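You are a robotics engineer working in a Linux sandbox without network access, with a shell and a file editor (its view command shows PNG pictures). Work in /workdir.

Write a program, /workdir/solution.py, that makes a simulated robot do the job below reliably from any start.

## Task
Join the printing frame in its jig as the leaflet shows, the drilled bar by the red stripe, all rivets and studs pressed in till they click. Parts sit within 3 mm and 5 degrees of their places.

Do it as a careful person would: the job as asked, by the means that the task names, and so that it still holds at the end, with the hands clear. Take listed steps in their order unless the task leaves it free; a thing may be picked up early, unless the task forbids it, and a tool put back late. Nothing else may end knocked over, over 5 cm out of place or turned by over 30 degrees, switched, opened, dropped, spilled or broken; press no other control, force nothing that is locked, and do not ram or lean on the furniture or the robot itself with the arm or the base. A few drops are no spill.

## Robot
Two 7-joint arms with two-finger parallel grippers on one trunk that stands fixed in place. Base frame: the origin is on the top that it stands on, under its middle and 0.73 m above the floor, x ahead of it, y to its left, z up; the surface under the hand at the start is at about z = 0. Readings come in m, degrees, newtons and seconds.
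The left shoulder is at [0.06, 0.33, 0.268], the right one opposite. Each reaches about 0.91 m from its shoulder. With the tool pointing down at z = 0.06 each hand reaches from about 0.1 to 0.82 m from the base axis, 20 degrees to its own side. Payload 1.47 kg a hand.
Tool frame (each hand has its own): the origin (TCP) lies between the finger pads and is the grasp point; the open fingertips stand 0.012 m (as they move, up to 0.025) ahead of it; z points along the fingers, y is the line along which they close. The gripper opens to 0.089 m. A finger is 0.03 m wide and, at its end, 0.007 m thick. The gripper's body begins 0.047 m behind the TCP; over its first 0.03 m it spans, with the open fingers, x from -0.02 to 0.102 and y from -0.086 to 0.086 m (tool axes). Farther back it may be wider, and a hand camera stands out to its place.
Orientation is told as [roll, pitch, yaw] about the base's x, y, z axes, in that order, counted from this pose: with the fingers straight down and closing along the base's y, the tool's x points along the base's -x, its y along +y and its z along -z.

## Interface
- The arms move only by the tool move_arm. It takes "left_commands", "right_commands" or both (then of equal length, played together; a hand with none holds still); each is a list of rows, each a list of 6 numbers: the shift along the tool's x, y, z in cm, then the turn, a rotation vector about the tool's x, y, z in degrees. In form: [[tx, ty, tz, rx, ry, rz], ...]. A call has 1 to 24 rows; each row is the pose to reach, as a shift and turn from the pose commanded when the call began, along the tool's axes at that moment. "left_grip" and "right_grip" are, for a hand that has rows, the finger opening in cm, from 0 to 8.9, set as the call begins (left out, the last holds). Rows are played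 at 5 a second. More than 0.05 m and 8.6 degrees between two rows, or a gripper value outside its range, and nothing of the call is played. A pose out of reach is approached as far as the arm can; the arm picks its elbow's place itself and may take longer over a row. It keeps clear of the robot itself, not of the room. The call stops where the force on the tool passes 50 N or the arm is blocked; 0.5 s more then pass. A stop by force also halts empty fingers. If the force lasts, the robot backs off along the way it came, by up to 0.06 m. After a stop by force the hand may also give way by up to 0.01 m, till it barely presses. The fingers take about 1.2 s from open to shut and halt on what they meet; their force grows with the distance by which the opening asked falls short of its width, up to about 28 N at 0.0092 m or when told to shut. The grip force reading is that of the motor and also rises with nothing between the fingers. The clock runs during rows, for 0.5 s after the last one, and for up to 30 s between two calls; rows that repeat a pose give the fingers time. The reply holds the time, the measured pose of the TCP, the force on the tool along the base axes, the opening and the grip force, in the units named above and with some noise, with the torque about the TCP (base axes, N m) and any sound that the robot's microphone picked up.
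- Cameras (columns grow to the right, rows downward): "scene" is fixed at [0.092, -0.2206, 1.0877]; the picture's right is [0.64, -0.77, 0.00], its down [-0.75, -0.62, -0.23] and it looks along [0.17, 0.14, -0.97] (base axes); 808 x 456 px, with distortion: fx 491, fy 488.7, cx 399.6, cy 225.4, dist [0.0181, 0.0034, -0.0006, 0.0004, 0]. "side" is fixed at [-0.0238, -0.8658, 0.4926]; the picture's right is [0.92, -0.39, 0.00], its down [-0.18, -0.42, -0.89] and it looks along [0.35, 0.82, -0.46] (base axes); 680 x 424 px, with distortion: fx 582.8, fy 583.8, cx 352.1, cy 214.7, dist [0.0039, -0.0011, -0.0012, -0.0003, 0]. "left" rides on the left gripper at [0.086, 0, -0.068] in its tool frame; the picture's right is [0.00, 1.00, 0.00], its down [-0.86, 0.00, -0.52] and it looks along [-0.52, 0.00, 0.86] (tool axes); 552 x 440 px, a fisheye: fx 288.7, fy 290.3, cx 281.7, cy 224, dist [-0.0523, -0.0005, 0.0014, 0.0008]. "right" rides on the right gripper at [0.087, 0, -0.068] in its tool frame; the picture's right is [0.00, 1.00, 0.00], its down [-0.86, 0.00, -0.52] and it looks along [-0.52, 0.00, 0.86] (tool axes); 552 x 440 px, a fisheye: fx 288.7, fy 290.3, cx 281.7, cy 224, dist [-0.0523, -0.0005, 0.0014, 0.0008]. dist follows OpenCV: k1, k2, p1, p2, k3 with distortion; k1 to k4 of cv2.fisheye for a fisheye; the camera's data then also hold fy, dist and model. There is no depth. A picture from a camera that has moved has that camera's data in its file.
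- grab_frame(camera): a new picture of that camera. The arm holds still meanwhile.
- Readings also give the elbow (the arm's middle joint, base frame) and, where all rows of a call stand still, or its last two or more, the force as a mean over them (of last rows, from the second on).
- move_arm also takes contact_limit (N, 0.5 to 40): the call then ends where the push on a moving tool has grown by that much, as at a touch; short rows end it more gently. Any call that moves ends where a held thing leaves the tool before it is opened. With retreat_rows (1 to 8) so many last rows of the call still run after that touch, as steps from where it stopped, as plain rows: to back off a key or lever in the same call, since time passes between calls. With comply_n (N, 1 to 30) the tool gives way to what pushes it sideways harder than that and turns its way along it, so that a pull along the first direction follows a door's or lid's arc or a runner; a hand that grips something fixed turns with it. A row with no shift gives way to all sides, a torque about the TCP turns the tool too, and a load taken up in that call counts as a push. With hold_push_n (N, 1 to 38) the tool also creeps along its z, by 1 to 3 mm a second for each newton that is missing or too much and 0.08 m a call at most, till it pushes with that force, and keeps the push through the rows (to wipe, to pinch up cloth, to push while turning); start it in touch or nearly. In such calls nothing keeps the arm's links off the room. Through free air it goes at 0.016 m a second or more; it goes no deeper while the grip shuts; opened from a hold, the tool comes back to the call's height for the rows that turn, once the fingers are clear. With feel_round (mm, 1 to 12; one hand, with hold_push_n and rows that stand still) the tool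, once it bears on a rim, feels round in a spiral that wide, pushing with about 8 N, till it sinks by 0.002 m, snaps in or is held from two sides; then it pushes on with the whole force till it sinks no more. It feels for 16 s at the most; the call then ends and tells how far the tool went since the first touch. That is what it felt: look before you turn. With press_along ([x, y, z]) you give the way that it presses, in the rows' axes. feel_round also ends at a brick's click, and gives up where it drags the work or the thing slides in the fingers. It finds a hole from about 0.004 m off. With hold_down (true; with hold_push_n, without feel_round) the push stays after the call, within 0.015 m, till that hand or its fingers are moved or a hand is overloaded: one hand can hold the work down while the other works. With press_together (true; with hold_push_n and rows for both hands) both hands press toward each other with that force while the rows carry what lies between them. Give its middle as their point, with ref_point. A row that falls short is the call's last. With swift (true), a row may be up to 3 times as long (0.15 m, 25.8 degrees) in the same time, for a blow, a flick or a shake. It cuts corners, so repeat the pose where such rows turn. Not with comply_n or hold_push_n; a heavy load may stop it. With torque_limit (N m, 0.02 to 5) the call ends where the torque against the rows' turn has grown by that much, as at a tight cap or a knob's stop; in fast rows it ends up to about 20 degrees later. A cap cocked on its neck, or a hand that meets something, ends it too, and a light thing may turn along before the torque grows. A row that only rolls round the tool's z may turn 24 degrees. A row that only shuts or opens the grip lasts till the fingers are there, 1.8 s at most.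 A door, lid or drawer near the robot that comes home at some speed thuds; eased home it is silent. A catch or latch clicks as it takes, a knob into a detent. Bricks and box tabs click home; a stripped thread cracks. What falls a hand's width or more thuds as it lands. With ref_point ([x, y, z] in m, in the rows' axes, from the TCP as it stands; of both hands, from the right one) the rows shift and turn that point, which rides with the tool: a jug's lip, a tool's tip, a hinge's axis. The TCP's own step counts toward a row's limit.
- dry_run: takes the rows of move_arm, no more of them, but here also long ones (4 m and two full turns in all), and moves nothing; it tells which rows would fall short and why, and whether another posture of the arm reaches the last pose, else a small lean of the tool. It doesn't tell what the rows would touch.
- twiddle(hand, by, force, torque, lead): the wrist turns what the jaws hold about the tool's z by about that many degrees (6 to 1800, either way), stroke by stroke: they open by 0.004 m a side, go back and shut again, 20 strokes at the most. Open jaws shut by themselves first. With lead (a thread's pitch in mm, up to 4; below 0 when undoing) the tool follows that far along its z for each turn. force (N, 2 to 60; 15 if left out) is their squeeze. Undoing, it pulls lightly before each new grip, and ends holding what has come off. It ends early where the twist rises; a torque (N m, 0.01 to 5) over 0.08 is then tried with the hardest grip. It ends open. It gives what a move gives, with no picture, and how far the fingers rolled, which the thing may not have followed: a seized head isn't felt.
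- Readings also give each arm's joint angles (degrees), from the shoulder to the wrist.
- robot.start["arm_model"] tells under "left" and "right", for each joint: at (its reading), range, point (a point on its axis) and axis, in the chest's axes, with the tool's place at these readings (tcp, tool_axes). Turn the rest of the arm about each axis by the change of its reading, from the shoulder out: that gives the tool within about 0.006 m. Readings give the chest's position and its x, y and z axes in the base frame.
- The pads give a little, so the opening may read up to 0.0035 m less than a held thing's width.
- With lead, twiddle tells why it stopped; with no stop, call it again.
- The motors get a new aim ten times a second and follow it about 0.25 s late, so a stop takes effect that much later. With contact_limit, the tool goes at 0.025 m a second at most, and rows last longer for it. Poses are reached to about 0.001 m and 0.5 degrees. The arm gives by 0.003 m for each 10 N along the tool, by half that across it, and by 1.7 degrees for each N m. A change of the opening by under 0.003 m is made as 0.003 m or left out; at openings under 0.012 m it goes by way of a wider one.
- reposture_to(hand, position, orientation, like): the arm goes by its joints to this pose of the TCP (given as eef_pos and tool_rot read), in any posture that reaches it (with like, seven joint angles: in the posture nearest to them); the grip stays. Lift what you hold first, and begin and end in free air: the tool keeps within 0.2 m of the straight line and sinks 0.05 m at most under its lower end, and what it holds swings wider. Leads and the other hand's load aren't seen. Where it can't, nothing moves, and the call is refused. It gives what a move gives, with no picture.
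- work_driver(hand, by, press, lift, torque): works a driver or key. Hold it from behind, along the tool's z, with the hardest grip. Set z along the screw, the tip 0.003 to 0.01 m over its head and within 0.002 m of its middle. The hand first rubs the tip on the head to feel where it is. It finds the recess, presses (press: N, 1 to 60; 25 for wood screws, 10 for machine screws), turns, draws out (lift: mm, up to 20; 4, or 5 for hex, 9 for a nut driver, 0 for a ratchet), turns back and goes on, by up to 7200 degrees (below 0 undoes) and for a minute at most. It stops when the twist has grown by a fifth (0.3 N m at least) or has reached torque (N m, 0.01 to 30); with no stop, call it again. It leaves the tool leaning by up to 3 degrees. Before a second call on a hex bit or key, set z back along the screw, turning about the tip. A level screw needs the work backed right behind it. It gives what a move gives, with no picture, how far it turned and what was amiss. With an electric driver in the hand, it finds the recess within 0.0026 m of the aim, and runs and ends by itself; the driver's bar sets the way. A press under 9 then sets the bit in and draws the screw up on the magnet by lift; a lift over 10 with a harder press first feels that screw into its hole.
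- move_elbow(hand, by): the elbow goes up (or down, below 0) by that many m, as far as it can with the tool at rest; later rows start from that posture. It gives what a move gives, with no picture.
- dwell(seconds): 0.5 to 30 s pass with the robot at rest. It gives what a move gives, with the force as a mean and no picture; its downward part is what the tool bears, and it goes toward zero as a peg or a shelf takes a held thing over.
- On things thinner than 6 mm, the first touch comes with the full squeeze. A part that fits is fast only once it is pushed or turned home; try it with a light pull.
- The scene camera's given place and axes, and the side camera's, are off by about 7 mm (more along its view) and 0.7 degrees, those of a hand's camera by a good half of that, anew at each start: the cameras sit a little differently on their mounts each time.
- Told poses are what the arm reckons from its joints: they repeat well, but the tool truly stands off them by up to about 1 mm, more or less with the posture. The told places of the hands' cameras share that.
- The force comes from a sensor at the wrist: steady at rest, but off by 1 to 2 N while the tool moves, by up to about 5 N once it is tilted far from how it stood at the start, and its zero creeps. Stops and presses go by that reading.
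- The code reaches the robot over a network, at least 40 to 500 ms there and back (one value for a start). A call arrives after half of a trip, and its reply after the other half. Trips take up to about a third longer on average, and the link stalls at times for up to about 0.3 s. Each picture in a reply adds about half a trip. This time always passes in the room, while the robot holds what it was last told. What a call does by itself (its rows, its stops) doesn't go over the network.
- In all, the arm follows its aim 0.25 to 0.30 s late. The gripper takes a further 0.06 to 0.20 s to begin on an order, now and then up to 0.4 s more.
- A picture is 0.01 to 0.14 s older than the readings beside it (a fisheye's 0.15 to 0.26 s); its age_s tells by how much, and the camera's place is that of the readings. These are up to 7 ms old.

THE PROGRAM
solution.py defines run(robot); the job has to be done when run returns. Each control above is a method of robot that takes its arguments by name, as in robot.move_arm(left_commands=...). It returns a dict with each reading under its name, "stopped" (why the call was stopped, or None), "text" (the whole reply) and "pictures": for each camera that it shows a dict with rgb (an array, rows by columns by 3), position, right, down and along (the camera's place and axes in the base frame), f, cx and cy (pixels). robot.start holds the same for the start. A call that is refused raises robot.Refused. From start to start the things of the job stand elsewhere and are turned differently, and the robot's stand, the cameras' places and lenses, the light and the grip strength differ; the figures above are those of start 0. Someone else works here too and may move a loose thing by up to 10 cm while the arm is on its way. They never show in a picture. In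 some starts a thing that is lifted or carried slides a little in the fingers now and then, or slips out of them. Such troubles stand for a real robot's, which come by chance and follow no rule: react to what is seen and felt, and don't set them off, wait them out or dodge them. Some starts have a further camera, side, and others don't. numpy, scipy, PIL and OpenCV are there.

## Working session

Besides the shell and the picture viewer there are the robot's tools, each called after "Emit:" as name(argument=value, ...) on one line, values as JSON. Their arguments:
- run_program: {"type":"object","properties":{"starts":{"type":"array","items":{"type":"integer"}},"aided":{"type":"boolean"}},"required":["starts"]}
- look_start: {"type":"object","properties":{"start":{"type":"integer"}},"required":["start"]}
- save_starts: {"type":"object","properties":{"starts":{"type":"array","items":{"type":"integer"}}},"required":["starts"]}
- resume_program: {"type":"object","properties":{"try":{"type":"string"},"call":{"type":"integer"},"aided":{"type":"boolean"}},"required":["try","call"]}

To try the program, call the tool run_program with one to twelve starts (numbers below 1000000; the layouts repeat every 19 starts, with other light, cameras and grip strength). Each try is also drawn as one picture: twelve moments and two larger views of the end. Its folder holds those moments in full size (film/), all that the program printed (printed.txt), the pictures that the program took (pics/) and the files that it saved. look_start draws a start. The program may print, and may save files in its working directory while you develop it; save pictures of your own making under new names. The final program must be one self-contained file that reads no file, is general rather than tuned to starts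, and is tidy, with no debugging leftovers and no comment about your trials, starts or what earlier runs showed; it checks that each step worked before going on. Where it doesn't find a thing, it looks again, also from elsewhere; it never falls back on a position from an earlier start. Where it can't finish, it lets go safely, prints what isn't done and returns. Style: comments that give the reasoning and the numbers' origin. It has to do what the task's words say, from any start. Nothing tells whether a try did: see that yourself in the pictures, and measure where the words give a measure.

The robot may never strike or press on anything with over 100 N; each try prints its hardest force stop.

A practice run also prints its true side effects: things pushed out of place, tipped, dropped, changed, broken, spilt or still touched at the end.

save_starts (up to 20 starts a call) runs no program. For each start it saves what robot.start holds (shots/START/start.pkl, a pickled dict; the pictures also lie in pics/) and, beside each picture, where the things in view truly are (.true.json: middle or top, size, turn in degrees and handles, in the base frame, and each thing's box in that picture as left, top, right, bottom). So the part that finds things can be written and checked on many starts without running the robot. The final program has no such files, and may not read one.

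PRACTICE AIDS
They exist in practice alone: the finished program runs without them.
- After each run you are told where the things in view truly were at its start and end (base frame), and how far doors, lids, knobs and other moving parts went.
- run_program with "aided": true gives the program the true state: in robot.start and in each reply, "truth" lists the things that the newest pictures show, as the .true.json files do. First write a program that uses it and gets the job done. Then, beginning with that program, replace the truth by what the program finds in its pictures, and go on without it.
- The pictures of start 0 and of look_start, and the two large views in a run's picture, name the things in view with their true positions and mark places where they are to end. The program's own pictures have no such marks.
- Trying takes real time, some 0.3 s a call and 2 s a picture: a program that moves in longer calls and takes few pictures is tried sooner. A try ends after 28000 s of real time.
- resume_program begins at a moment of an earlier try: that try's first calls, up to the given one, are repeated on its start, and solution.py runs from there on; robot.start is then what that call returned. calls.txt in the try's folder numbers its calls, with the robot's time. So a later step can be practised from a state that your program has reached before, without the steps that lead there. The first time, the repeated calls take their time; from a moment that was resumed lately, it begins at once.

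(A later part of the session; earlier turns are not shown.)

```bash
cd /workdir; ls; ls src dev runs; wc -l src/*.py dev/*.py
```

```text
dev
pics
runs
shots
solution.py
src
start0
v
dev:
base.py
cam.py
e1.py
e2.py
e3.py
e4.py
e5.py
kin.py
mk.sh
rec.py
shp.py
t1.py
t10.py
t11.py
t12.py
t2.py
t3.py
t4.py
t5.py
t6.py
t7.py
t8.py
t9.py
xlib.py

runs:
003_start15
004_start0
005_start7
006_start0
007_start12
007_start15
007_start17
007_start9
008_start0
009_start0

src:
a_geom.py
b_shapes.py
bb_parts.py
c_kin.py
d_vision.py
dd_find.py
e_room.py
f_scene.py
g_job.py
h_pins.py
    82 src/a_geom.py
    74 src/b_shapes.py
    86 src/bb_parts.py
   125 src/c_kin.py
   311 src/d_vision.py
   258 src/dd_find.py
   336 src/e_room.py
    57 src/f_scene.py
   213 src/g_job.py
   211 src/h_pins.py
    91 dev/base.py
    31 dev/cam.py
    32 dev/e1.py
    37 dev/e2.py
    51 dev/e3.py
    31 dev/e4.py
    13 dev/e5.py
    23 dev/kin.py
    56 dev/rec.py
    12 dev/shp.py
    13 dev/t1.py
    12 dev/t10.py
    18 dev/t11.py
    13 dev/t12.py
    30 dev/t2.py
    11 dev/t3.py
    13 dev/t4.py
    23 dev/t5.py
    38 dev/t6.py
    14 dev/t7.py
    18 dev/t8.py
    11 dev/t9.py
    38 dev/xlib.py
  2382 total
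```

```bash
cd /workdir; cat src/a_geom.py src/b_shapes.py src/bb_parts.py src/c_kin.py
```

```text
import itertools
import re

import cv2
import numpy as np
from scipy.ndimage import gaussian_filter, maximum_filter
from scipy.spatial import ConvexHull
from scipy.spatial.transform import Rotation

MM = 0.001
X, Y, Z = np.eye(3)
DOWN = np.diag([-1.0, 1.0, -1.0])  # tool axes at roll = pitch = yaw = 0


# ---------------------------------------------------------------------------
# Poses: 4 x 4 matrices in the base frame, in metres and degrees
# ---------------------------------------------------------------------------

def unit(v):
    return v / np.linalg.norm(v, axis=-1, keepdims=True)


def rot(axis, degrees):
    return Rotation.from_rotvec(unit(np.asarray(axis, float)) * np.radians(degrees)).as_matrix()


def pose(position=(0, 0, 0), axes=np.eye(3)):
    T = np.eye(4)
    T[:3, :3], T[:3, 3] = axes, position
    return T


def inv(T):
    return pose(-T[:3, :3].T @ T[:3, 3], T[:3, :3].T)


def apply(T, points):
    return np.asarray(points, float) @ T[:3, :3].T + T[:3, 3]


def nudge(twist):
    """The pose for a shift (m) and a rotation vector (rad)."""
    return pose(twist[:3], Rotation.from_rotvec(twist[3:]).as_matrix())


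def shifted(T, by):
    return pose(T[:3, 3] + by, T[:3, :3])


def between(A, B, share):
    turn = Rotation.from_matrix(A[:3, :3].T @ B[:3, :3]).as_rotvec()
    return pose(A[:3, 3] + share * (B[:3, 3] - A[:3, 3]),
                A[:3, :3] @ Rotation.from_rotvec(share * turn).as_matrix())


def apart(A, B):
    """Distance and angle between two poses."""
    return (np.linalg.norm(A[:3, 3] - B[:3, 3]),
            np.degrees(Rotation.from_matrix(A[:3, :3].T @ B[:3, :3]).magnitude()))


def angle(a, b):
    return np.degrees(np.arccos(np.clip(unit(a) @ unit(b), -1, 1)))


def heading(v):
    return np.degrees(np.arctan2(v[1], v[0]))


def axes_from(z, y):
    """Right-handed axes with this z, and with y as near to the given one as may be."""
    z = unit(np.asarray(z, float))
    x = unit(np.cross(y, z))
    return np.column_stack([x, np.cross(z, x), z])


def upright(x, y, z, yaw):
    return pose((x, y, z), rot(Z, yaw))


def looking_down(position, yaw, pitch=0.0):
    return pose(position, rot(Z, yaw) @ rot(Y, pitch) @ DOWN)


# ---------------------------------------------------------------------------
# Shapes: every thing is a few convex solids
# ---------------------------------------------------------------------------

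class Solid:
    """A convex body of one material. A marking (hole, stripe) takes up no room."""

    def __init__(self, corners_mm, material, marking=False):
        self.corners, self.material, self.marking = np.array(corners_mm, float) * MM, material, marking
        hull = ConvexHull(self.corners)
        _, first, face = np.unique(np.round(hull.equations, 6) + 0.0, axis=0,
                                   return_index=True, return_inverse=True)
        self.planes, face = hull.equations[first], face.ravel()
        # An edge: its two corners and the two faces that meet in it.
        self.edges = np.array([(*np.delete(triangle, k), face[i], face[other])
                               for i, triangle in enumerate(hull.simplices)
                               for k, other in enumerate(hull.neighbors[i]) if face[i] < face[other]])
        self.middle = self.corners.mean(0)
        self.radius = np.linalg.norm(self.corners - self.middle, axis=1).max()

    def entry(self, origin, rays):
        """How far each ray runs till it enters the solid; infinite where it misses."""
        result = np.full(len(rays), np.inf)
        offset = self.middle - origin
        near = offset @ offset - (rays @ offset) ** 2 < self.radius ** 2
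        if near.any():
            slope = rays[near] @ self.planes[:, :3].T
            t = -(self.planes[:, :3] @ origin + self.planes[:, 3]) / np.where(slope == 0, 1e-12, slope)
            enter, leave = np.where(slope < 0, t, 0).max(1), np.where(slope >= 0, t, np.inf).min(1)
            result[near] = np.where(enter < leave, enter, np.inf)
        return result

    def gap(self, points):
        """Distance from the solid, negative inside; beside its edges somewhat too small."""
        return (points @ self.planes[:, :3].T + self.planes[:, 3]).max(-1)


def box(xs, ys, zs, material, marking=False):
    return Solid(list(itertools.product(xs, ys, zs)), material, marking)


def turned(profile, material, at=(0, 0), marking=False):
    """A body of revolution about z from (z, radius) pairs."""
    around = np.radians(np.arange(0, 360, 15))
    return Solid([(at[0] + r * np.cos(a), at[1] + r * np.sin(a), z) for z, r in profile for a in around],
                 material, marking)


class Thing:
    """A shape at a pose."""

    def __init__(self, kind, solids, T):
        self.kind, self.solids, self.T = kind, solids, T

    @property
    def position(self):
        return self.T[:3, 3]

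    def at(self, T):
        return Thing(self.kind, self.solids, T)

    def corners(self):
        return apply(self.T, np.vstack([solid.corners for solid in self.solids if not solid.marking]))

    def gap(self, points):
        local = apply(inv(self.T), points)
        return np.min([solid.gap(local) for solid in self.solids if not solid.marking], axis=0)


def fingertip(opening):
    """How far the fingertips stand ahead of the TCP: they swing on links 55 mm long."""
    return np.sqrt(0.055 ** 2 - (opening / 2 - 0.009) ** 2) - 0.0299


def finger_shape(opening):
    """Pad, blade and rib of the fingers' ends, in the tool's frame, as the hand's camera shows them."""
    half, tip = opening / 2 / MM, fingertip(opening) / MM
    return [box((-wide, wide), (side * (half + inner), side * (half + outer)), (tip - 40, tip - short), "black")
            for wide, inner, outer, short in ((13.9, 0.1, 2, 2), (16.4, 2, 7, 3.2), (8.4, 7, 13.9, 12.3))
            for side in (-1, 1)]


def gripper_shape(opening, with_camera=True):
    """The gripper in the tool's frame, from the manual's figures and the pictures of it."""
    half, tip = opening / 2 / MM, fingertip(opening) / MM
    solids = [Solid([(x, y, -47) for x in (-20, 20) for y in (-50, 50)]
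                    + [(x, y, -77) for x in (-22, 22) for y in (-56, 56)]
                    + [(x, y, -150) for x in (-39, 39) for y in (-45, 45)], "gripper")]
    for side in (-1, 1):
        solids.append(box((-15, 15), (side * half, side * (half + 7)), (tip - 40, tip), "gripper"))
        solids.append(Solid([(x, side * (half + y), tip - z) for x in (-8, 8)
                             for y, z in ((7, 12), (14, 12), (7, 40), (14, 40))], "gripper"))
        solids.append(Solid([(x, side * (half + y), tip - z) for x in (-16, 16)
                             for y, z in ((0, 40), (17, 39), (34, 56), (36, 66))]
                            + [(x, side * y, -70) for x in (-16, 16) for y in (10, 60)], "gripper"))
    if with_camera:
        solids.append(box((68, 110), (-18, 18), (-98, -50), "gripper"))
        solids.append(Solid([(x, y, z) for y in (-8, 8)
                             for x, z in ((30, -150), (30, -125), (80, -80), (100, -95))], "gripper"))
    return solids


# Sizes in mm, measured in calibrated pictures and by touch.
# The jig: its x runs along the long bars, and the red stripe lies toward +y. Eight yellow stops
# with a lead-in stand 1.3 mm clear of the frame, which is 260 x 210 mm.
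PLATE = 12


def jig_shape():
    solids = [box((-149.7, 149.7), (-124.8, 124.8), (0, PLATE), "plate"),
              box((-70.2, 70.2), (111, 121.3), (PLATE, PLATE + 0.3), "red", True)]
    section = [(1.3, PLATE), (10.9, PLATE), (10.9, 30), (3.7, 30), (1.3, 26.3)]
    for i, j in itertools.product((-1, 1), repeat=2):
        solids.append(Solid([(i * x, j * (105 + y), z) for x in (93.5, 128.9) for y, z in section], "yellow"))
        solids.append(Solid([(i * (130 + x), j * y, z) for y in (68.6, 103.8) for x, z in section], "yellow"))
    return solids


def hole(x, y, z, radius=4):
    return turned([(z - 0.05, radius), (z + 0.05, radius)], "hole", (x, y), True)


def bar_shape(half, tongue_side, bore, drilled=()):
    """A bar as it lies in the frame: 26 mm wide, 24 mm high, with a half lap at each end."""
    solids = [box((26.6 - half, half - 26.6), (-13, 13), (-12, 12), "wood")]
    for end in (-1, 1):
        faces = (tongue_side * 0.1, tongue_side * 12)
        solids.append(box((end * (half - 26.6), end * half), (-13, 13), faces, "wood"))
        solids += [hole(end * (half - 13), 0, z, bore / 2) for z in faces]
    return solids + [hole(x, 0, z) for x in drilled for z in (-12, 12)]


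def pin_shape(material, head, length):
    """A rivet or stud: its origin lies under the head, and its shank points along -z."""
    return [turned(head, material), turned([(0, 3.8), (2.3 - length, 3.8), (-length, 2.45)], material)]


def pin_size(pin):
    """The width of a pin's head and the length of its shank."""
    return 2 * pin.solids[0].corners[:, 0].max(), -pin.solids[1].corners[:, 2].min()


def half_length(bar):
    return np.abs(bar.solids[1].corners[:, 0]).max()


JIG = jig_shape()
BARS = {"drilled bar": bar_shape(130, -1, 8, (-50, 50)),
        "plain bar": bar_shape(130, -1, 8),
        "short bar": bar_shape(105, 1, 9)}
BOARD_HOLES = [(x, y, 33) for x in (-30, 30) for y in (-65, 0, 65)]
RIVET_BOARD = [box((-70, 70), (-110, 110), (0, 9), "timber"), box((-50, 50), (-90, 90), (9, 33), "wood"),
               *(hole(*at) for at in BOARD_HOLES)]
PINS = {"rivet": pin_shape("black", [(0, 7.85), (8.7, 7.85), (9.7, 7.25)], 21),
        "stud": pin_shape("red", [(0, 9.9), (11.3, 9.9), (19.6, 5.9)], 14)}
HEAD_MIDDLE = 5 * MM
# The leaflet stands like an easel; its origin is the middle of its foot, and it leans toward +y.
LEAFLET = [Solid([(x, y, z) for x in (-210, 210) for y, z in ((0, 0), (138, 265), (192, 0))], "paper")]


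# ---------------------------------------------------------------------------
# The arms: kinematics and the room that they take up
# ---------------------------------------------------------------------------

# Links as robot.start["arm_model"] gives them with all joints at zero. The joints then turn
# about z, y, z, y, z, y, z; the left arm counts the turns about z the other way.
UPPER_ARM = np.array([0.0525, 0, 0.293])
FOREARM = np.array([-0.0775, 0, 0.3425])
WRIST_TO_TCP = np.array([-0.076, 0, 0.2468])
FLANGE_TO_TOOL = np.diag([-1.0, -1.0, 1.0])

# Balls that cover the right arm's links, as the fixed cameras show them: (joint whose frame
# carries the ball, x, y, z, radius). The left arm is its mirror image.
LINK_BALLS = np.array(
    [(1, 0, y, 0, 0.07) for y in (-0.05, 0.05)]
    + [(2, 0, 0, z, 0.065) for z in (0.1, 0.17, 0.24)]
    + [(3, 0, y, 0, 0.064) for y in (-0.07, -0.03, 0.02)]
    + [(3, -0.06, -0.04, 0.05, 0.065), (3, -0.0775, 0, 0.1, 0.06), (3, -0.0775, 0, 0.16, 0.055)]
    + [(4, 0, -0.045, -0.13, 0.04), (4, 0, -0.085, -0.07, 0.04), (4, 0, -0.085, 0, 0.045)]
    + [(4, 0, y, 0, 0.048) for y in (-0.04, 0.01)]
    + [(5, -0.076, 0, z, 0.048) for z in (-0.035, 0.01, 0.06)]
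    + [(6, 0, 0, 0.11, 0.043)])


def turns(axis, radians):
    """A stack of rotations about y (axis 1) or z (axis 2)."""
    i, j = (2, 0) if axis == 1 else (0, 1)
    R = np.zeros(np.shape(radians) + (3, 3))
    R[..., axis, axis] = 1
    R[..., i, i] = R[..., j, j] = np.cos(radians)
    R[..., j, i] = np.sin(radians)
    R[..., i, j] = -np.sin(radians)
    return R


class Linkage:
    """One arm's joints. Postures are rows of seven angles in degrees, as the robot reads them."""

    def __init__(self, start, hand):
        model = start["arm_model"][hand]
        self.shoulder = np.array(model["point"][0]) + start["chest position"]
        self.limits = np.array(model["range"])
        self.sign = np.array([-1, 1, -1, 1, -1, 1, -1]) if hand == "left" else np.ones(7)

    def frames(self, q):
        """Origin and axes of each joint's frame, for a stack of postures."""
        q = np.radians(np.atleast_2d(q) * self.sign)
        R, axes = np.eye(3), []
        for i in range(7):
            R = R @ turns(2 - i % 2, q[:, i])
            axes.append(R)
        shoulder = np.tile(self.shoulder, (len(q), 1))
        elbow = shoulder + axes[2] @ UPPER_ARM
        wrist = elbow + axes[3] @ FOREARM
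        origins = [shoulder] * 3 + [elbow, wrist, wrist, wrist + axes[5][:, :, 0] * WRIST_TO_TCP[0]]
        return np.stack(origins, 1), np.stack(axes, 1)

    def tools(self, q):
        origins, axes = self.frames(q)
        T = np.tile(np.eye(4), (len(origins), 1, 1))
        T[:, :3, 3] = origins[:, 5] + axes[:, 5] @ WRIST_TO_TCP
        T[:, :3, :3] = axes[:, 6] @ FLANGE_TO_TOOL
        return T

    def balls(self, q):
        origins, axes = self.frames(q)
        k = LINK_BALLS[:, 0].astype(int)
        mirrored = LINK_BALLS[:, 1:4] * [1, self.sign[0], 1]
        return origins[:, k] + np.einsum("nkij,kj->nki", axes[:, k], mirrored)

    def slack(self, q):
        """Degrees left to the nearest joint limit."""
        return np.minimum(q - self.limits[:, 0], self.limits[:, 1] - q).min(-1)

    def postures(self, T):
        """Postures that reach the tool pose T: the last joint is swept and the others follow."""
        q7 = np.radians(np.arange(-174, 175, 1.5))
        R6 = T[:3, :3] @ FLANGE_TO_TOOL @ turns(2, -q7)
        reach = T[:3, 3] - R6 @ WRIST_TO_TCP - self.shoulder
        a, b = np.linalg.norm(UPPER_ARM), np.linalg.norm(FOREARM)
        bend = ((reach ** 2).sum(1) - a * a - b * b) / (2 * a * b)
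        q4 = np.arccos(np.clip(bend, -1, 1)) + np.radians(angle(UPPER_ARM, FOREARM))
        R4 = turns(1, q4)
        # The elbow swings round the line from shoulder to wrist till the axes of the fifth
        # and the sixth joint are square to each other.
        line, local_line = unit(reach), unit(UPPER_ARM + R4 @ FOREARM)
        local_across = np.cross(Y, local_line)
        along, across = (R4[:, :, 2] * local_line).sum(1), (R4[:, :, 2] * local_across).sum(1)
        slant = (R6[:, :, 1] * line).sum(1)
        side = R6[:, :, 1] - slant[:, None] * line
        swing = -along * slant / (across * np.linalg.norm(side, axis=1) + 1e-12)
        possible = (np.abs(bend) < 0.97) & (np.abs(swing) <= 1)
        local = np.stack([local_line, local_across, np.cross(local_line, local_across)], 1)
        found = []
        for way in (1, -1):
            sine = way * np.sqrt(np.clip(1 - swing ** 2, 0, 1))
            n = swing[:, None] * unit(side) + sine[:, None] * np.cross(line, unit(side))
            R3 = np.stack([line, n, np.cross(line, n)], 2) @ local
            rest = np.swapaxes(R3 @ R4, 1, 2) @ R6
            q5, q6 = np.arctan2(-rest[:, 0, 1], rest[:, 1, 1]), np.arctan2(-rest[:, 2, 0], rest[:, 2, 2])
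            for lean in (1, -1):
                q1 = np.arctan2(lean * R3[:, 1, 2], lean * R3[:, 0, 2])
                q2 = lean * np.arccos(np.clip(R3[:, 2, 2], -1, 1))
                q3 = np.arctan2(lean * R3[:, 2, 1], -lean * R3[:, 2, 0])
                found.append(np.column_stack([q1, q2, q3, q4, q5, q6, q7])[possible])
        q = np.degrees(np.vstack(found)) * self.sign
        return q[self.slack(q) > 0]

    def follow(self, q, T):
        """The posture at T that the least joint motion leads to from q, as in a row of move_arm."""
        q = np.array(q, float)
        for _ in range(30):
            origins, axes = (part[0] for part in self.frames(q))
            tcp = origins[5] + axes[5] @ WRIST_TO_TCP
            turn = Rotation.from_matrix(T[:3, :3] @ (axes[6] @ FLANGE_TO_TOOL).T).as_rotvec()
            error = np.r_[T[:3, 3] - tcp, 0.3 * turn]
            if np.linalg.norm(error) < 0.1 * MM:
                return q
            spin = np.array([axes[i][:, 2 - i % 2] for i in range(7)])
            J = np.vstack([np.cross(spin, tcp - origins).T, 0.3 * spin.T])
            step = J.T @ np.linalg.solve(J @ J.T + 1e-4 * np.eye(6), error)
            q += np.degrees(step * min(1, 0.15 / np.abs(step).max())) * self.sign
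        return None
```

```bash
cd /workdir; cat src/d_vision.py
```

```text
# ---------------------------------------------------------------------------
# Pictures
# ---------------------------------------------------------------------------

def step(value, low, high):
    return np.clip((value - low) / (high - low), 0, 1)


def likeness(colour, material):
    """0 to 1: how much a colour looks like the material. The table's grey is (1, 1, 1)."""
    r, g, b = np.moveaxis(colour, -1, 0)
    light = (r + g + b) / 3
    green, blue = (g + 0.01) / (r + 0.01), (b + 0.01) / (r + 0.01)
    if material == "yellow":
        return step(blue, 0.62, 0.36) * step(green, 0.66, 0.76)
    if material == "red":
        return step(green, 0.68, 0.46)
    if material == "plate":
        return step(blue, 1.06, 1.17)
    if material == "black":
        # Dark and colourless; in deep shade it takes on the tint of what is near.
        grey = np.maximum(step(blue, 0.74, 0.95), 0.6 * step(light, 0.16, 0.08))
        return step(light, 0.72, 0.45) * grey * (1 - step(blue, 1.12, 1.22) * step(light, 0.3, 0.5))
    if material == "hole":
        return step(light, 0.62, 0.32)
    timber = step(blue, 0.9, 0.76) * step(green, 0.5, 0.62)
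    return timber * step(light, 0.3, 0.95) * step(blue, 0.3, 0.42) if material == "wood" else timber


def table_grey(rgb):
    """The table's colour in a wide picture, where it is the commonest nearly grey one."""
    pixels = rgb.reshape(-1, 3)[::5].astype(float)
    light = pixels.mean(1)
    tint = pixels / np.maximum(light, 1)[:, None]
    lit = (light > 90) & (light < 200)
    grey = np.median(tint[lit & (np.abs(tint - 1).max(1) < 0.16)], axis=0)
    for _ in range(4):
        alike = lit & (np.abs(tint - grey).max(1) < 0.04)
        grey = np.median(tint[alike], axis=0)
    return grey * np.median(light[alike])


class Camera:
    """What is learnt about a hand's camera: its colour cast and how it really sits on its mount."""

    def __init__(self, rgb):
        self.grey = table_grey(rgb).astype(np.float32)
        self.mount = np.eye(4)


class View:
    """A picture of a hand's fisheye camera, with the tool's pose and opening at that time."""

    def __init__(self, camera, picture, tool, opening):
        self.camera, self.tool, self.opening = camera, tool, opening
        axes = np.column_stack([picture["right"], picture["down"], picture["along"]])
        self.told = pose(picture["position"], Rotation.from_matrix(axes).as_matrix())
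        self.slip = np.eye(4)  # the arm's own error in this posture, where it has been found
        self.focal = np.array([picture["f"], picture["fy"]])
        self.centre = np.array([picture["cx"], picture["cy"]])
        self.lens = np.r_[picture["dist"][::-1], 1]
        rgb = np.asarray(picture["rgb"], np.float32)
        self.colour = cv2.GaussianBlur(rgb, (0, 0), 0.8) / camera.grey
        self.held = []  # what the fingers held
        self.maps, self.masked_for = {}, None

    @property
    def T(self):
        return self.told @ self.camera.mount @ self.slip

    def project(self, points):
        local = apply(inv(self.T), points)
        radius = np.hypot(local[..., 0], local[..., 1]) + 1e-12
        off_axis = np.arctan2(radius, local[..., 2])
        scale = off_axis * np.polyval(self.lens, off_axis ** 2) / radius
        return self.centre + self.focal * local[..., :2] * scale[..., None]

    def rays(self, pixels):
        flat = (np.asarray(pixels, float) - self.centre) / self.focal
        radius = np.linalg.norm(flat, axis=-1) + 1e-12
        off_axis = radius
        for _ in range(6):
            off_axis = radius / np.polyval(self.lens, np.minimum(off_axis, 1.5) ** 2)
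        local = np.concatenate([flat * (np.sin(off_axis) / radius)[..., None], np.cos(off_axis)[..., None]], -1)
        return local @ self.T[:3, :3].T

    def sample(self, image, pixels):
        """The image at these pixels, interpolated."""
        count = pixels[..., 0].size
        grid = np.zeros((count // 1024 + 1, 1024, 2), np.float32)
        grid.reshape(-1, 2)[:count] = pixels.reshape(-1, 2)
        values = cv2.remap(image, grid, None, cv2.INTER_LINEAR)
        return values.reshape((-1,) + image.shape[2:])[:count].reshape(pixels.shape[:-1] + image.shape[2:])

    def map(self, material):
        if material not in self.maps:
            self.maps[material] = likeness(self.colour, material).astype(np.float32)
        return self.maps[material]

    def clear(self):
        """1 where the picture shows the room, 0 on the gripper and outside the lens's circle."""
        if self.masked_for is not self.camera.mount:
            self.masked_for = self.camera.mount
            height, width = self.colour.shape[:2]
            pixels = np.mgrid[:width:2, :height:2].T + 0.5
            gripper = Thing("gripper", gripper_shape(self.opening, with_camera=False), self.tool)
            free = np.isinf(self.cast(pixels.reshape(-1, 2), [gripper])[0]).reshape(pixels.shape[:2])
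            free &= np.linalg.norm(pixels - self.centre, axis=2) < 280
            mask = cv2.resize(free.astype(np.uint8), (width, height), interpolation=cv2.INTER_NEAREST)
            mask[[0, -1]] = mask[:, [0, -1]] = 0
            self.maps["clear"] = cv2.erode(mask, np.ones((5, 5), np.uint8)).astype(np.float32)
        return self.maps["clear"]

    def sees(self, points):
        return self.sample(self.clear(), self.project(points)) > 0.5

    def cast(self, pixels, things):
        """Distance and material of what the models put at each pixel."""
        rays = self.rays(pixels)
        depth, material = np.full(len(rays), np.inf), np.full(len(rays), "", object)
        for thing in things:
            origin, local = apply(inv(thing.T), self.T[:3, 3]), rays @ thing.T[:3, :3]
            for solid in thing.solids:
                t = solid.entry(origin, local)
                material[t < depth] = solid.material
                depth = np.minimum(depth, t)
        return depth, material


# ---------------------------------------------------------------------------
# Fitting shapes to pictures by their edges
# ---------------------------------------------------------------------------

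class Outline:
    """Points on the edges of a thing that a view should show, and where it does show them."""

    SPACING = 3.0  # pixels

    def __init__(self, view, thing, others=(), masked=True):
        self.view, self.thing = view, thing
        eye = apply(inv(thing.T), view.T[:3, 3])
        parts = [self.points_of(k, solid, eye) for k, solid in enumerate(thing.solids)]
        self.local, along, inward, self.crease, self.lit, self.solid, self.edge = map(np.concatenate, zip(*parts))
        world = apply(thing.T, self.local)
        self.pixel = view.project(world)
        tangent = unit(view.project(apply(thing.T, self.local + 1e-4 * along)) - self.pixel + 1e-12)
        self.normal = tangent[:, ::-1] * [1, -1]
        inner = view.project(apply(thing.T, self.local + 1e-4 * inward)) - self.pixel
        self.normal *= np.where((inner * self.normal).sum(1) > 0, -1, 1)[:, None]
        self.material = np.array([solid.material for solid in thing.solids], object)[self.solid]
        seam = np.zeros(len(world), bool)
        for k, solid in enumerate(thing.solids):
            seam |= (self.solid != k) & (self.material == solid.material) & (solid.gap(self.local) < 0.05 * MM)
        self.keep(~seam & (view.sees(world) | (not masked)))
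        # An edge counts where nothing hides it and another material lies beyond it.
        things = [thing, *others]
        distance = np.linalg.norm(apply(thing.T, self.local) - view.T[:3, 3], axis=1)
        front, _ = view.cast(self.pixel, things)
        _, inside = view.cast(self.pixel - 1.5 * self.normal, things)
        behind, outside = view.cast(self.pixel + 1.5 * self.normal, things)
        open_beyond = (outside != self.material) & (behind > distance - 4 * MM)
        # The dim sides of wood can't be told from a wooden board behind them.
        lost = (self.material == "wood") & ~self.lit & (view.sample(view.map("timber"), self.pixel + 4 * self.normal) > 0.5)
        self.keep((front > distance - 1.5 * MM) & (inside == self.material) & (self.crease | open_beyond) & ~lost)

    def points_of(self, number, solid, eye):
        facing = solid.planes[:, :3] @ eye + solid.planes[:, 3] > 0
        first, second = facing[solid.edges[:, 2]], facing[solid.edges[:, 3]]
        # Wood has too little contrast in its outline alone. Its upper faces are lit best, so the
        # sharp edges between those and the sides show as well.
        normals = solid.planes[solid.edges[:, 2:], :3]
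        rise = normals @ self.thing.T[2, :3]
        lit = ((rise > 0.75) & np.column_stack([first, second])).any(1) & (solid.material == "wood")
        crease = first & second & lit
        chosen = np.flatnonzero((first != second) | crease)
        a, b = solid.corners[solid.edges[chosen, 0]], solid.corners[solid.edges[chosen, 1]]
        length = np.linalg.norm(np.subtract(*self.view.project(apply(self.thing.T, [a, b]))), axis=1)
        count = np.clip(np.round(length / self.SPACING), 1, 60).astype(int)
        index = np.repeat(np.arange(len(chosen)), count)
        share = (np.arange(len(index)) - np.repeat(np.cumsum(count) - count, count) + 0.5) / count[index]
        local = a[index] + share[:, None] * (b - a)[index]
        edge = chosen[index]
        lower_face = normals[edge, rise[edge].argmin(1)]
        inward = np.where(crease[edge, None], -lower_face, unit(solid.middle - local))
        return local, unit(b - a)[index], inward, crease[edge], lit[edge], np.full(len(edge), number), edge

    def keep(self, mask):
        for name in ("local", "crease", "lit", "solid", "edge", "pixel", "normal", "material"):
            setattr(self, name, getattr(self, name)[mask])

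    def measure(self, reach):
        """Searches `reach` pixels to both sides for the real edges: their offset and how sure it is."""
        steps = np.arange(-reach - 3, reach + 3.1, 0.5)
        tangent = self.normal[:, ::-1] * [1, -1]
        line = self.pixel[:, None] + steps[:, None] * self.normal[:, None]
        colour = np.mean([self.view.sample(self.view.colour, line + side * tangent[:, None])
                          for side in (-1, 0, 1)], axis=0)
        change = colour[:, 4:-8] - colour[:, 8:-4]  # inside minus outside, a pixel to each side
        slope = np.linalg.norm(change, axis=2)
        inside, outside = colour[:, 2:-10], colour[:, 10:-2]
        dimming = change.mean(2) / (colour[:, 6:-6].mean(2) + 0.15)
        strength = np.zeros_like(slope)
        for material in set(self.material):
            rows = self.material == material
            name = "timber" if material == "wood" else material
            strength[rows] = np.maximum(likeness(inside[rows], name) - likeness(outside[rows], name), 0)
        strength *= step(slope / (colour[:, 6:-6].mean(2) + 0.15), 0.03, 0.25)
        # Lit wood also ends where it gets darker, and black where it gets lighter.
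        shaded = self.lit[:, None] * step(dimming, 0.02, 0.25) * likeness(inside, "timber")
        lighter = (self.material == "black")[:, None] * step(-dimming, 0.1, 0.5) * likeness(inside, "black")
        strength = np.max([strength, shaded, lighter], axis=0)
        # The edge lies where the colour changes fastest; of several, the nearer is likelier.
        peak = (slope[:, 1:-1] >= slope[:, :-2]) & (slope[:, 1:-1] > slope[:, 2:])
        places = steps[7:-7]
        best = (peak * np.sqrt(strength[:, 1:-1]) * np.exp(-(places / reach) ** 2)).argmax(1)
        rows = np.arange(len(best))
        before, here, after = (slope[rows, best + k] for k in range(3))
        self.offset = places[best] + np.clip(0.25 * (before - after) / (before - 2 * here + after - 1e-9), -0.25, 0.25)
        self.sure = peak[rows, best] * step(strength[rows, best + 1], 0.02, 0.4)
        self.found = self.pixel + self.offset[:, None] * self.normal
        return self

    def errors(self):
        """Offsets of the found edges as things stand now, and their change as a point moves."""
        world = apply(self.thing.T, self.local)
        pixel = self.view.project(world)
        rate = np.column_stack([((self.view.project(world + 1e-5 * axis) - pixel) * self.normal).sum(1) / 1e-5
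                                for axis in (X, Y, Z)])
        return ((self.found - pixel) * self.normal).sum(1), rate, world

    def weights(self, error, reach):
        return self.sure / (1 + (error / max(0.6, 0.25 * reach)) ** 2) ** 2

    def hits(self):
        return self.sure * np.exp(-(self.offset / 1.3) ** 2)


# How far a thing may be off along and about x, y and z (m, rad) when its fit begins.
HELD = 1e-6
FLAT = np.array([0.01, 0.01, HELD, HELD, HELD, 0.1])  # it can only have slid on what it lies on
FREE = np.array([0.01, 0.01, 0.01, 0.3, 0.3, 0.3])


def fit(thing, views, spread=FREE, reaches=(6, 4, 3, 3), others=(), axes=np.eye(3)):
    """The thing, moved along and about these axes till its edges match those in the views."""
    thing, total = thing.at(thing.T), np.zeros(6)
    for reach in reaches:
        outlines = [Outline(view, thing, others).measure(reach) for view in views]
        for _ in range(3):
            H, g = np.diag(1 / spread ** 2), -total / spread ** 2
            for outline in outlines:
                error, rate, world = outline.errors()
                J = np.hstack([rate @ axes, np.cross(world - thing.position, rate) @ axes])
                weighted = J.T * outline.weights(error, reach)
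                H, g = H + weighted @ J, g + weighted @ error
            change = np.linalg.solve(H, g)
            total += change
            frame = pose(thing.position, axes)
            thing.T = frame @ nudge(change) @ inv(frame) @ thing.T
    return thing


def support(thing, views, others=(), where=None):
    """The share of the thing's visible edge points at which the views do show an edge."""
    hits = []
    for view in views:
        outline = Outline(view, thing, others).measure(3)
        hits.append(outline.hits() if where is None else outline.hits()[where(outline)])
    hits = np.concatenate(hits)
    return hits.sum() / (len(hits) + 10)


def calibrate(camera, views, jig):
    """Finds how the camera sits on the hand, and the jig's pose, from pictures of the jig.

    The fingers, which are in every picture, tell where the camera is; the jig, seen from several
    sides, tells how it is turned. Each picture may be off by the arm's own error.
    """
    spread = np.r_[[3 * MM] * 2, 5 * MM, [0.006] * 3, 10 * FLAT, np.tile([0.5 * MM] * 3 + [0.002] * 3, len(views))]
    total = np.zeros(len(spread))
    for reach in (16, 12, 8, 6, 4, 3, 3):
        outlines = []
        for k, view in enumerate(views):
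            fingers = Thing("fingers", finger_shape(view.opening), view.tool)
            tips = Outline(view, fingers, masked=False)
            tips.keep(tips.local[:, 2] > fingertip(view.opening) - 22 * MM)
            outlines += [(k, tips.measure(reach)), (k, Outline(view, jig).measure(reach))]
        for _ in range(3):
            H, g = np.diag(1 / spread ** 2), -total / spread ** 2
            for k, outline in outlines:
                view, on_jig = outline.view, outline.thing is jig
                slip, view.slip = view.slip, view.slip if on_jig else np.eye(4)
                error, rate, world = outline.errors()
                turned_rate = rate @ view.T[:3, :3]
                J = np.zeros((len(error), len(spread)))
                J[:, :6] = -np.hstack([turned_rate, np.cross(apply(inv(view.T), world), turned_rate)])
                view.slip = slip
                if on_jig:
                    rate = rate @ jig.T[:3, :3]
                    J[:, 6:12] = np.hstack([rate, np.cross(outline.local, rate)])
                    J[:, 12 + 6 * k:18 + 6 * k] = J[:, :6]
                weighted = J.T * outline.weights(error, reach)
                H, g = H + weighted @ J, g + weighted @ error
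            change = np.linalg.solve(H, g)
            total += change
            camera.mount = camera.mount @ nudge(change[:6])
            jig.T = jig.T @ nudge(change[6:12])
            for k, view in enumerate(views):
                view.slip = view.slip @ nudge(change[12 + 6 * k:18 + 6 * k])
```

```bash
cd /workdir; cat src/dd_find.py
```

```text
# ---------------------------------------------------------------------------
# Finding things
# ---------------------------------------------------------------------------

TABLE = ((0.0, 0.72), (-0.62, 0.56))  # its extent in x and y
CELL = 3 * MM


def plan_map(views, material, points):
    """How much the views agree that the material is at these points, and how many see each."""
    total, count = 0, 0
    for view in views:
        pixels = view.project(points)
        seen = view.sample(view.clear(), pixels)
        total, count = total + seen * view.sample(view.map(material), pixels), count + seen
    return total / np.maximum(count, 1), count


def grid(area, z, cell=CELL):
    x, y = np.meshgrid(*(np.arange(low, high, cell) for low, high in area))
    return np.dstack([x, y, np.full(x.shape, z)])


def search(views, patches, yaws, count=1):
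    """The likeliest places of a pattern on the table, as (score, pose), best first.

    A patch is a level rectangle in mm: (material, z, x range, y range, weight).
    """
    layers = {(material, z): plan_map(views, material, grid(TABLE, z * MM))[0] for material, z, *_ in patches}
    size = int(max(np.hypot(np.abs(xs).max(), np.abs(ys).max()) for _, _, xs, ys, _ in patches) * MM / CELL) + 2
    cells = grid([(-size, size + 1)] * 2, 0, 1) * CELL / MM
    scores = []
    for yaw in yaws:
        x, y, _ = np.moveaxis(cells @ rot(Z, yaw), -1, 0)
        kernels = dict.fromkeys(layers, 0)
        for material, z, xs, ys, weight in patches:
            inside = step(np.minimum(np.minimum(x - min(xs), max(xs) - x), np.minimum(y - min(ys), max(ys) - y)), -1.5, 1.5)
            kernels[material, z] = kernels[material, z] + weight * inside / inside.sum()
        scores.append(sum(cv2.filter2D(layers[key], -1, kernel, borderType=cv2.BORDER_CONSTANT)
                          for key, kernel in kernels.items()))
    best, turn = np.max(scores, axis=0), np.argmax(scores, axis=0)
    peaks = np.argwhere(best == cv2.dilate(best, np.ones((7, 7))))
    places = grid(TABLE, 0)
    return [(best[i, j], upright(*places[i, j], yaws[turn[i, j]]))
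            for i, j in peaks[np.argsort(-best[tuple(peaks.T)])[:count]]]


def find_jig(views):
    """The jig, by its yellow stops round a blue plate and by the stripe, or None."""
    patches = [("red", PLATE, (-65, 65), (110, 122), 0.35), ("plate", PLATE, (-90, 90), (-65, 65), 0.25)]
    for i, j in itertools.product((-1, 1), repeat=2):
        patches.append(("yellow", 26, (94 * i, 128 * i), (106 * j, 116 * j), 0.08))
        patches.append(("yellow", 26, (131 * i, 141 * i), (69 * j, 103 * j), 0.08))
    score, T = search(views, patches, np.arange(0, 360, 4))[0]
    return fit(Thing("jig", JIG, T), views, FLAT, (14, 10, 6, 4, 3)) if score > 0.45 else None


def find_board(views):
    """The rivets' board, a light block on a dark base, or None."""
    patches = [("wood", 33, (-46, 46), (-86, 86), 0.6), ("timber", 9, (-66, 66), (-106, 106), 0.4)]
    for side in (-1, 1):
        patches.append(("timber", 9, (76 * side, 96 * side), (-100, 100), -0.25))
        patches.append(("timber", 9, (-60, 60), (116 * side, 136 * side), -0.25))
    score, T = search(views, patches, np.arange(0, 180, 4))[0]
    board = fit(Thing("board", RIVET_BOARD, T), views, FLAT, (12, 8, 5, 3))
    return board if score > 0.4 and support(board, views) > 0.3 else None


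def find_leaflet(views):
    """The leaflet, which faces the robot from the back of the table, or None.

    Its paper is lighter or darker than the table, as the light falls. So the search goes by the
    step in brightness across its four edges, which has one sign along an edge.
    """
    foot, top = LEAFLET[0].corners[:2]
    across, up = np.array([-2 * foot[0], 0, 0]), top - foot
    share = np.linspace(0.05, 0.95, 10)[:, None]
    edges = np.array([foot + share * across, top + share * across, foot + share * up, foot + across + share * up])
    inward = 4 * MM * unit(np.array([up, -up, across, -across]))[:, None]
    images = [np.log(view.colour.mean(2) + 0.1) for view in views]

    def ranked(xs, ys, yaws):
        places, rows = np.array(list(itertools.product(xs, ys, [0]))), []
        for yaw in yaws:
            points = places[:, None, None, None] + np.array([edges + inward, edges - inward]) @ rot(Z, yaw).T
            score = 0
            for view, image in zip(views, images):
                pixels = view.project(points)
                light, seen = view.sample(image, pixels), view.sample(view.clear(), pixels).min(1)
                score += np.abs((seen * np.clip((light[:, 0] - light[:, 1]) / 0.1, -1, 1)).sum(2)).sum(1)
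            rows += [(score[k], *places[k, :2], yaw) for k in np.argsort(-score)[:3]]
        return sorted(rows, reverse=True)

    rough = ranked(np.arange(0.42, 0.62, 0.005), np.arange(-0.2, 0.15, 0.007), np.arange(-110, -69, 1.5))
    fine = np.arange(-2, 3)
    score, x, y, yaw = max(ranked(x + 2 * MM * fine, y + 2 * MM * fine, yaw + 0.5 * fine)[0] for _, x, y, yaw in rough[:12])
    if DEBUG: print('leaflet', np.round([score, x, y, yaw],3), [np.round(r,3) for r in rough if abs(r[1]-x)>0.015 or abs(r[2]-y)>0.03][:1])
    return Thing("leaflet", LEAFLET, upright(x, y, 0, yaw)) if score > 8 * len(views) else None


def find_bars(views, known):
    """The bars that the views show besides the known things, however they have come to lie."""
    candidates = []
    for half, top in itertools.product((130, 105), (33, 25)):
        patches = [("wood", top, (4 - half, half - 4), (-11, 11), 1.0)]
        for side in (-1, 1):
            patches.append(("wood", top, (-half, half), (16 * side, 24 * side), -0.4))
            patches.append(("wood", top, ((half + 5) * side, (half + 20) * side), (-11, 11), -0.1))
        candidates += [(score, half, shifted(T, (top - 12) * MM * Z))
                       for score, T in search(views, patches, np.arange(0, 180, 3), 8) if score > 0.2]
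    bars, tried = [], []
    for _, half, T in sorted(candidates, key=lambda candidate: -candidate[0]):
        column = T[:3, 3] + np.outer(np.arange(-20, 21, 5) * MM, Z)
        if any(thing.gap(column).min() < 3 * MM for thing in [*known, *bars, *tried] if thing.kind != "jig"):
            continue
        # The length that the search preferred isn't trusted: every kind of bar is tried at the
        # best place that was found for its own length, on each of its four faces.
        others, fits = [*known, *bars], []
        for kind, solids in BARS.items():
            near = [(score, U) for score, other, U in candidates if (other == 105) == (kind == "short bar")
                    and abs((U[:3, 3] - T[:3, 3]) @ T[:3, 1]) < 12 * MM and apart(U, T)[0] < 0.06]
            for roll in (0, 90, 180, 270) if near else ():
                U = max(near, key=lambda candidate: candidate[0])[1] @ pose(axes=rot(X, roll))
                bar = fit(Thing(kind, solids, U), views, FREE, (10, 6, 3), others)
                fits.append((bar_evidence(bar, views, others), bar))
        evidence, bar = max(fits, key=lambda entry: entry[0])
        bar = fit(bar, views, FREE, (4, 3, 3), others)
        if DEBUG: print(' '.join('%s%.1f'%(b.kind[0], e) for e, b in fits), round(_, 2), round(support(bar, views, others), 2))
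        spine = apply(bar.T, np.outer(np.linspace(-75 * MM, 75 * MM, 16), X))
        alone = room_around(spine, 0, others) > 5 * MM
        (bars if alone and support(bar, views, others) > 0.55 else tried).append(bar)
    return bars


def bar_evidence(bar, views, others):
    """How well the views bear a bar out. Its ends and holes tell most about its kind and side."""
    outlines = [Outline(view, bar, others).measure(3) for view in views]
    hits, local, material = (np.concatenate(part) for part in
                             zip(*[(o.hits(), o.local, o.material) for o in outlines]))
    telling = (np.abs(local[:, 0]) > half_length(bar) - 28 * MM) | (material == "hole")
    # A bar on its back looks much like an upright one 12 mm lower, but bars seldom float.
    foot = bar.corners()[:, 2].min() / MM
    return ((hits - 0.4) * np.where(telling, 3, 1)).sum() / 100 - 0.25 * max(foot - 14, -2 - foot, 0)


class Blots:
    """Small patches of a pin's colour in a view, where no known thing accounts for them."""

    def __init__(self, view, material, known):
        self.view, self.map = view, view.map(material)
        if material == "black":
            # Shade can be as dark as a rivet, but not much darker than everything round it.
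            around = cv2.morphologyEx(view.colour, cv2.MORPH_CLOSE, np.ones((45, 45)))
            self.map = self.map * step((view.colour / (around + 0.01)).min(2), 0.85, 0.62)
        height, width = self.map.shape
        pixels = np.mgrid[:width:2, :height:2].T + 0.5
        depth, what = view.cast(pixels.reshape(-1, 2), known)
        depth[np.isin(what, (material, "hole", "paper"))] = 0  # the leaflet has pictures of pins
        depth = cv2.erode(np.minimum(depth, 9).astype(np.float32).reshape(pixels.shape[:2]), np.ones((3, 3)))
        self.depth = cv2.resize(depth, (width, height), interpolation=cv2.INTER_NEAREST) * view.clear()

    def at(self, pixels, distance):
        """The likeness at these pixels, and whether something so far away would show there."""
        seen = self.view.sample(self.depth, pixels) > distance - 5 * MM
        return self.view.sample(self.map, pixels) * seen, seen

    def at_points(self, points):
        return self.at(self.view.project(points), np.linalg.norm(points - self.view.T[:3, 3], axis=-1))

    def match(self, heads, tips, radius):
        """-1 to 1: how well pins from these heads to these tips would fill the blots, and no more."""
        distance = np.linalg.norm(heads - self.view.T[:3, 3], axis=-1)[:, None]
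        scale = self.view.focal[0] / distance
        head = self.view.project(heads)
        shank = self.view.project(tips) - head
        length = np.linalg.norm(shank, axis=1, keepdims=True) + 1e-9
        along = shank / length * scale
        across = along[:, ::-1] * [1, -1]
        rim = radius + 3 * MM
        waist = head + along * np.maximum(0.8 * length / scale, rim)
        inside = [head + side * (radius - 2.5 * MM) * across for side in (-1, 1)] + [head - 3 * MM * along]
        inside += [head + share * shank for share in (0.45, 0.7, 0.92)]
        outside = [head + side * rim * across for side in (-1, 1)] + [waist + side * 7 * MM * across for side in (-1, 1)]
        outside += [head - rim * along, head + along * np.maximum(length / scale + 5 * MM, rim)]
        filled, seen = self.at(np.stack(inside, 1), distance)
        spilt, _ = self.at(np.stack(outside, 1), distance)
        return (filled + 0.5 * ~seen).mean(1) - seen.mean(1) * spilt.mean(1)


def pin_at(kind, head, direction):
    """A pin with the middle of its head here and its shank pointing this way."""
    axes = axes_from(-direction, np.cross(direction, [0.6, 0.8, 0.01]))
    return Thing(kind, PINS[kind], pose(head + HEAD_MIDDLE * direction, axes))


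def pin_evidence(pin, views, others):
    """The views' support for the outline of a pin's head and of its shank."""
    return [support(pin, views, others, lambda outline: outline.solid == part) for part in (0, 1)]


def pins_in_holes(views, places, known):
    """The pins that stand in holes at these places, which are on the wood's top."""
    pins = []
    for place in places:
        tries = [Thing(kind, solids, pose(place)) for kind, solids in PINS.items()]
        for pin in tries:
            least = [view.sample(view.map(pin.solids[0].material), view.project(place + 8 * MM * Z))
                     for view in views if view.sees(place + 8 * MM * Z)]
            if least and np.median(least) > 0.5:
                pin = fit(pin, views, FREE * [0.2, 0.2, 0.2, HELD, HELD, HELD], (6, 4, 3), known)
                if pin_evidence(pin, views, known)[0] > 0.45 and np.linalg.norm(pin.position - place) < 5 * MM:
                    pins.append(pin)
    return pins


def loose_pins(views, kind, known, area, count):
    """Up to `count` pins of a kind that lie about in the area, besides the known things; best first."""
    rise = np.linspace(-0.8, 1, 150)  # directions that are spread evenly, by the golden angle
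    turn = 2.39996 * np.arange(150)
    directions = np.column_stack([np.sqrt(1 - rise ** 2) * np.cos(turn), np.sqrt(1 - rise ** 2) * np.sin(turn), rise])
    pins, model = [], Thing(kind, PINS[kind], np.eye(4))
    width, length = pin_size(model)
    blots = [Blots(view, model.solids[0].material, known) for view in views]

    def clearance(points):
        return np.minimum(points[:, 2], room_around(points[:, None], 0, known))

    # A head can only be where all views that see the place show its colour, and it lies on something.
    heads = np.array([grid(area, z, 2 * MM) for z in np.arange(4 * MM, 56 * MM, 2 * MM)]).reshape(-1, 3)
    lookers = np.zeros(len(heads))
    for blot in blots:
        colour, seen = blot.at_points(heads)
        heads, lookers = heads[(colour > 0.4) | ~seen], (lookers + seen)[(colour > 0.4) | ~seen]
    heads = heads[lookers >= 2]
    height = clearance(heads)
    heads, height = (values[(height > 3.5 * MM) & (height < 22 * MM)] for values in (heads, height))
    if not len(heads):
        return []
    scores = []
    for direction in directions:
        tips = heads + (length + HEAD_MIDDLE) * direction
        scores.append(np.mean([blot.match(heads, tips, width / 2) for blot in blots], axis=0) - (clearance(tips) < -2 * MM))
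    scores = np.transpose(scores) - np.maximum(height - 11 * MM, 0)[:, None] / 0.05
    for _ in range(3 * count + 2):
        i, k = np.unravel_index(scores.argmax(), scores.shape)
        if scores[i, k] < 0.4 or len(pins) == count:
            break
        pin = fit(pin_at(kind, heads[i], directions[k]), views, FREE * [0.3, 0.3, 0.3, 1, 1, 1], (5, 4, 3, 3), known + pins)
        evidence = pin_evidence(pin, views, known + pins)
        if DEBUG: print(np.round(heads[i]*1000), directions[k].round(2), scores[i,k].round(2), np.round(evidence,2), tw(pin.T)[:3], (-pin.T[:3,2]).round(2))
        scores[np.ix_(np.linalg.norm(heads - heads[i], axis=1) < 8 * MM, directions @ directions[k] > 0.8)] = -1
        if evidence[0] > 0.35 and sum(evidence) > 0.9:
            pins.append(pin)
            scores[pin.gap(heads) < 5 * MM] = -1
    return pins
DEBUG = False
```

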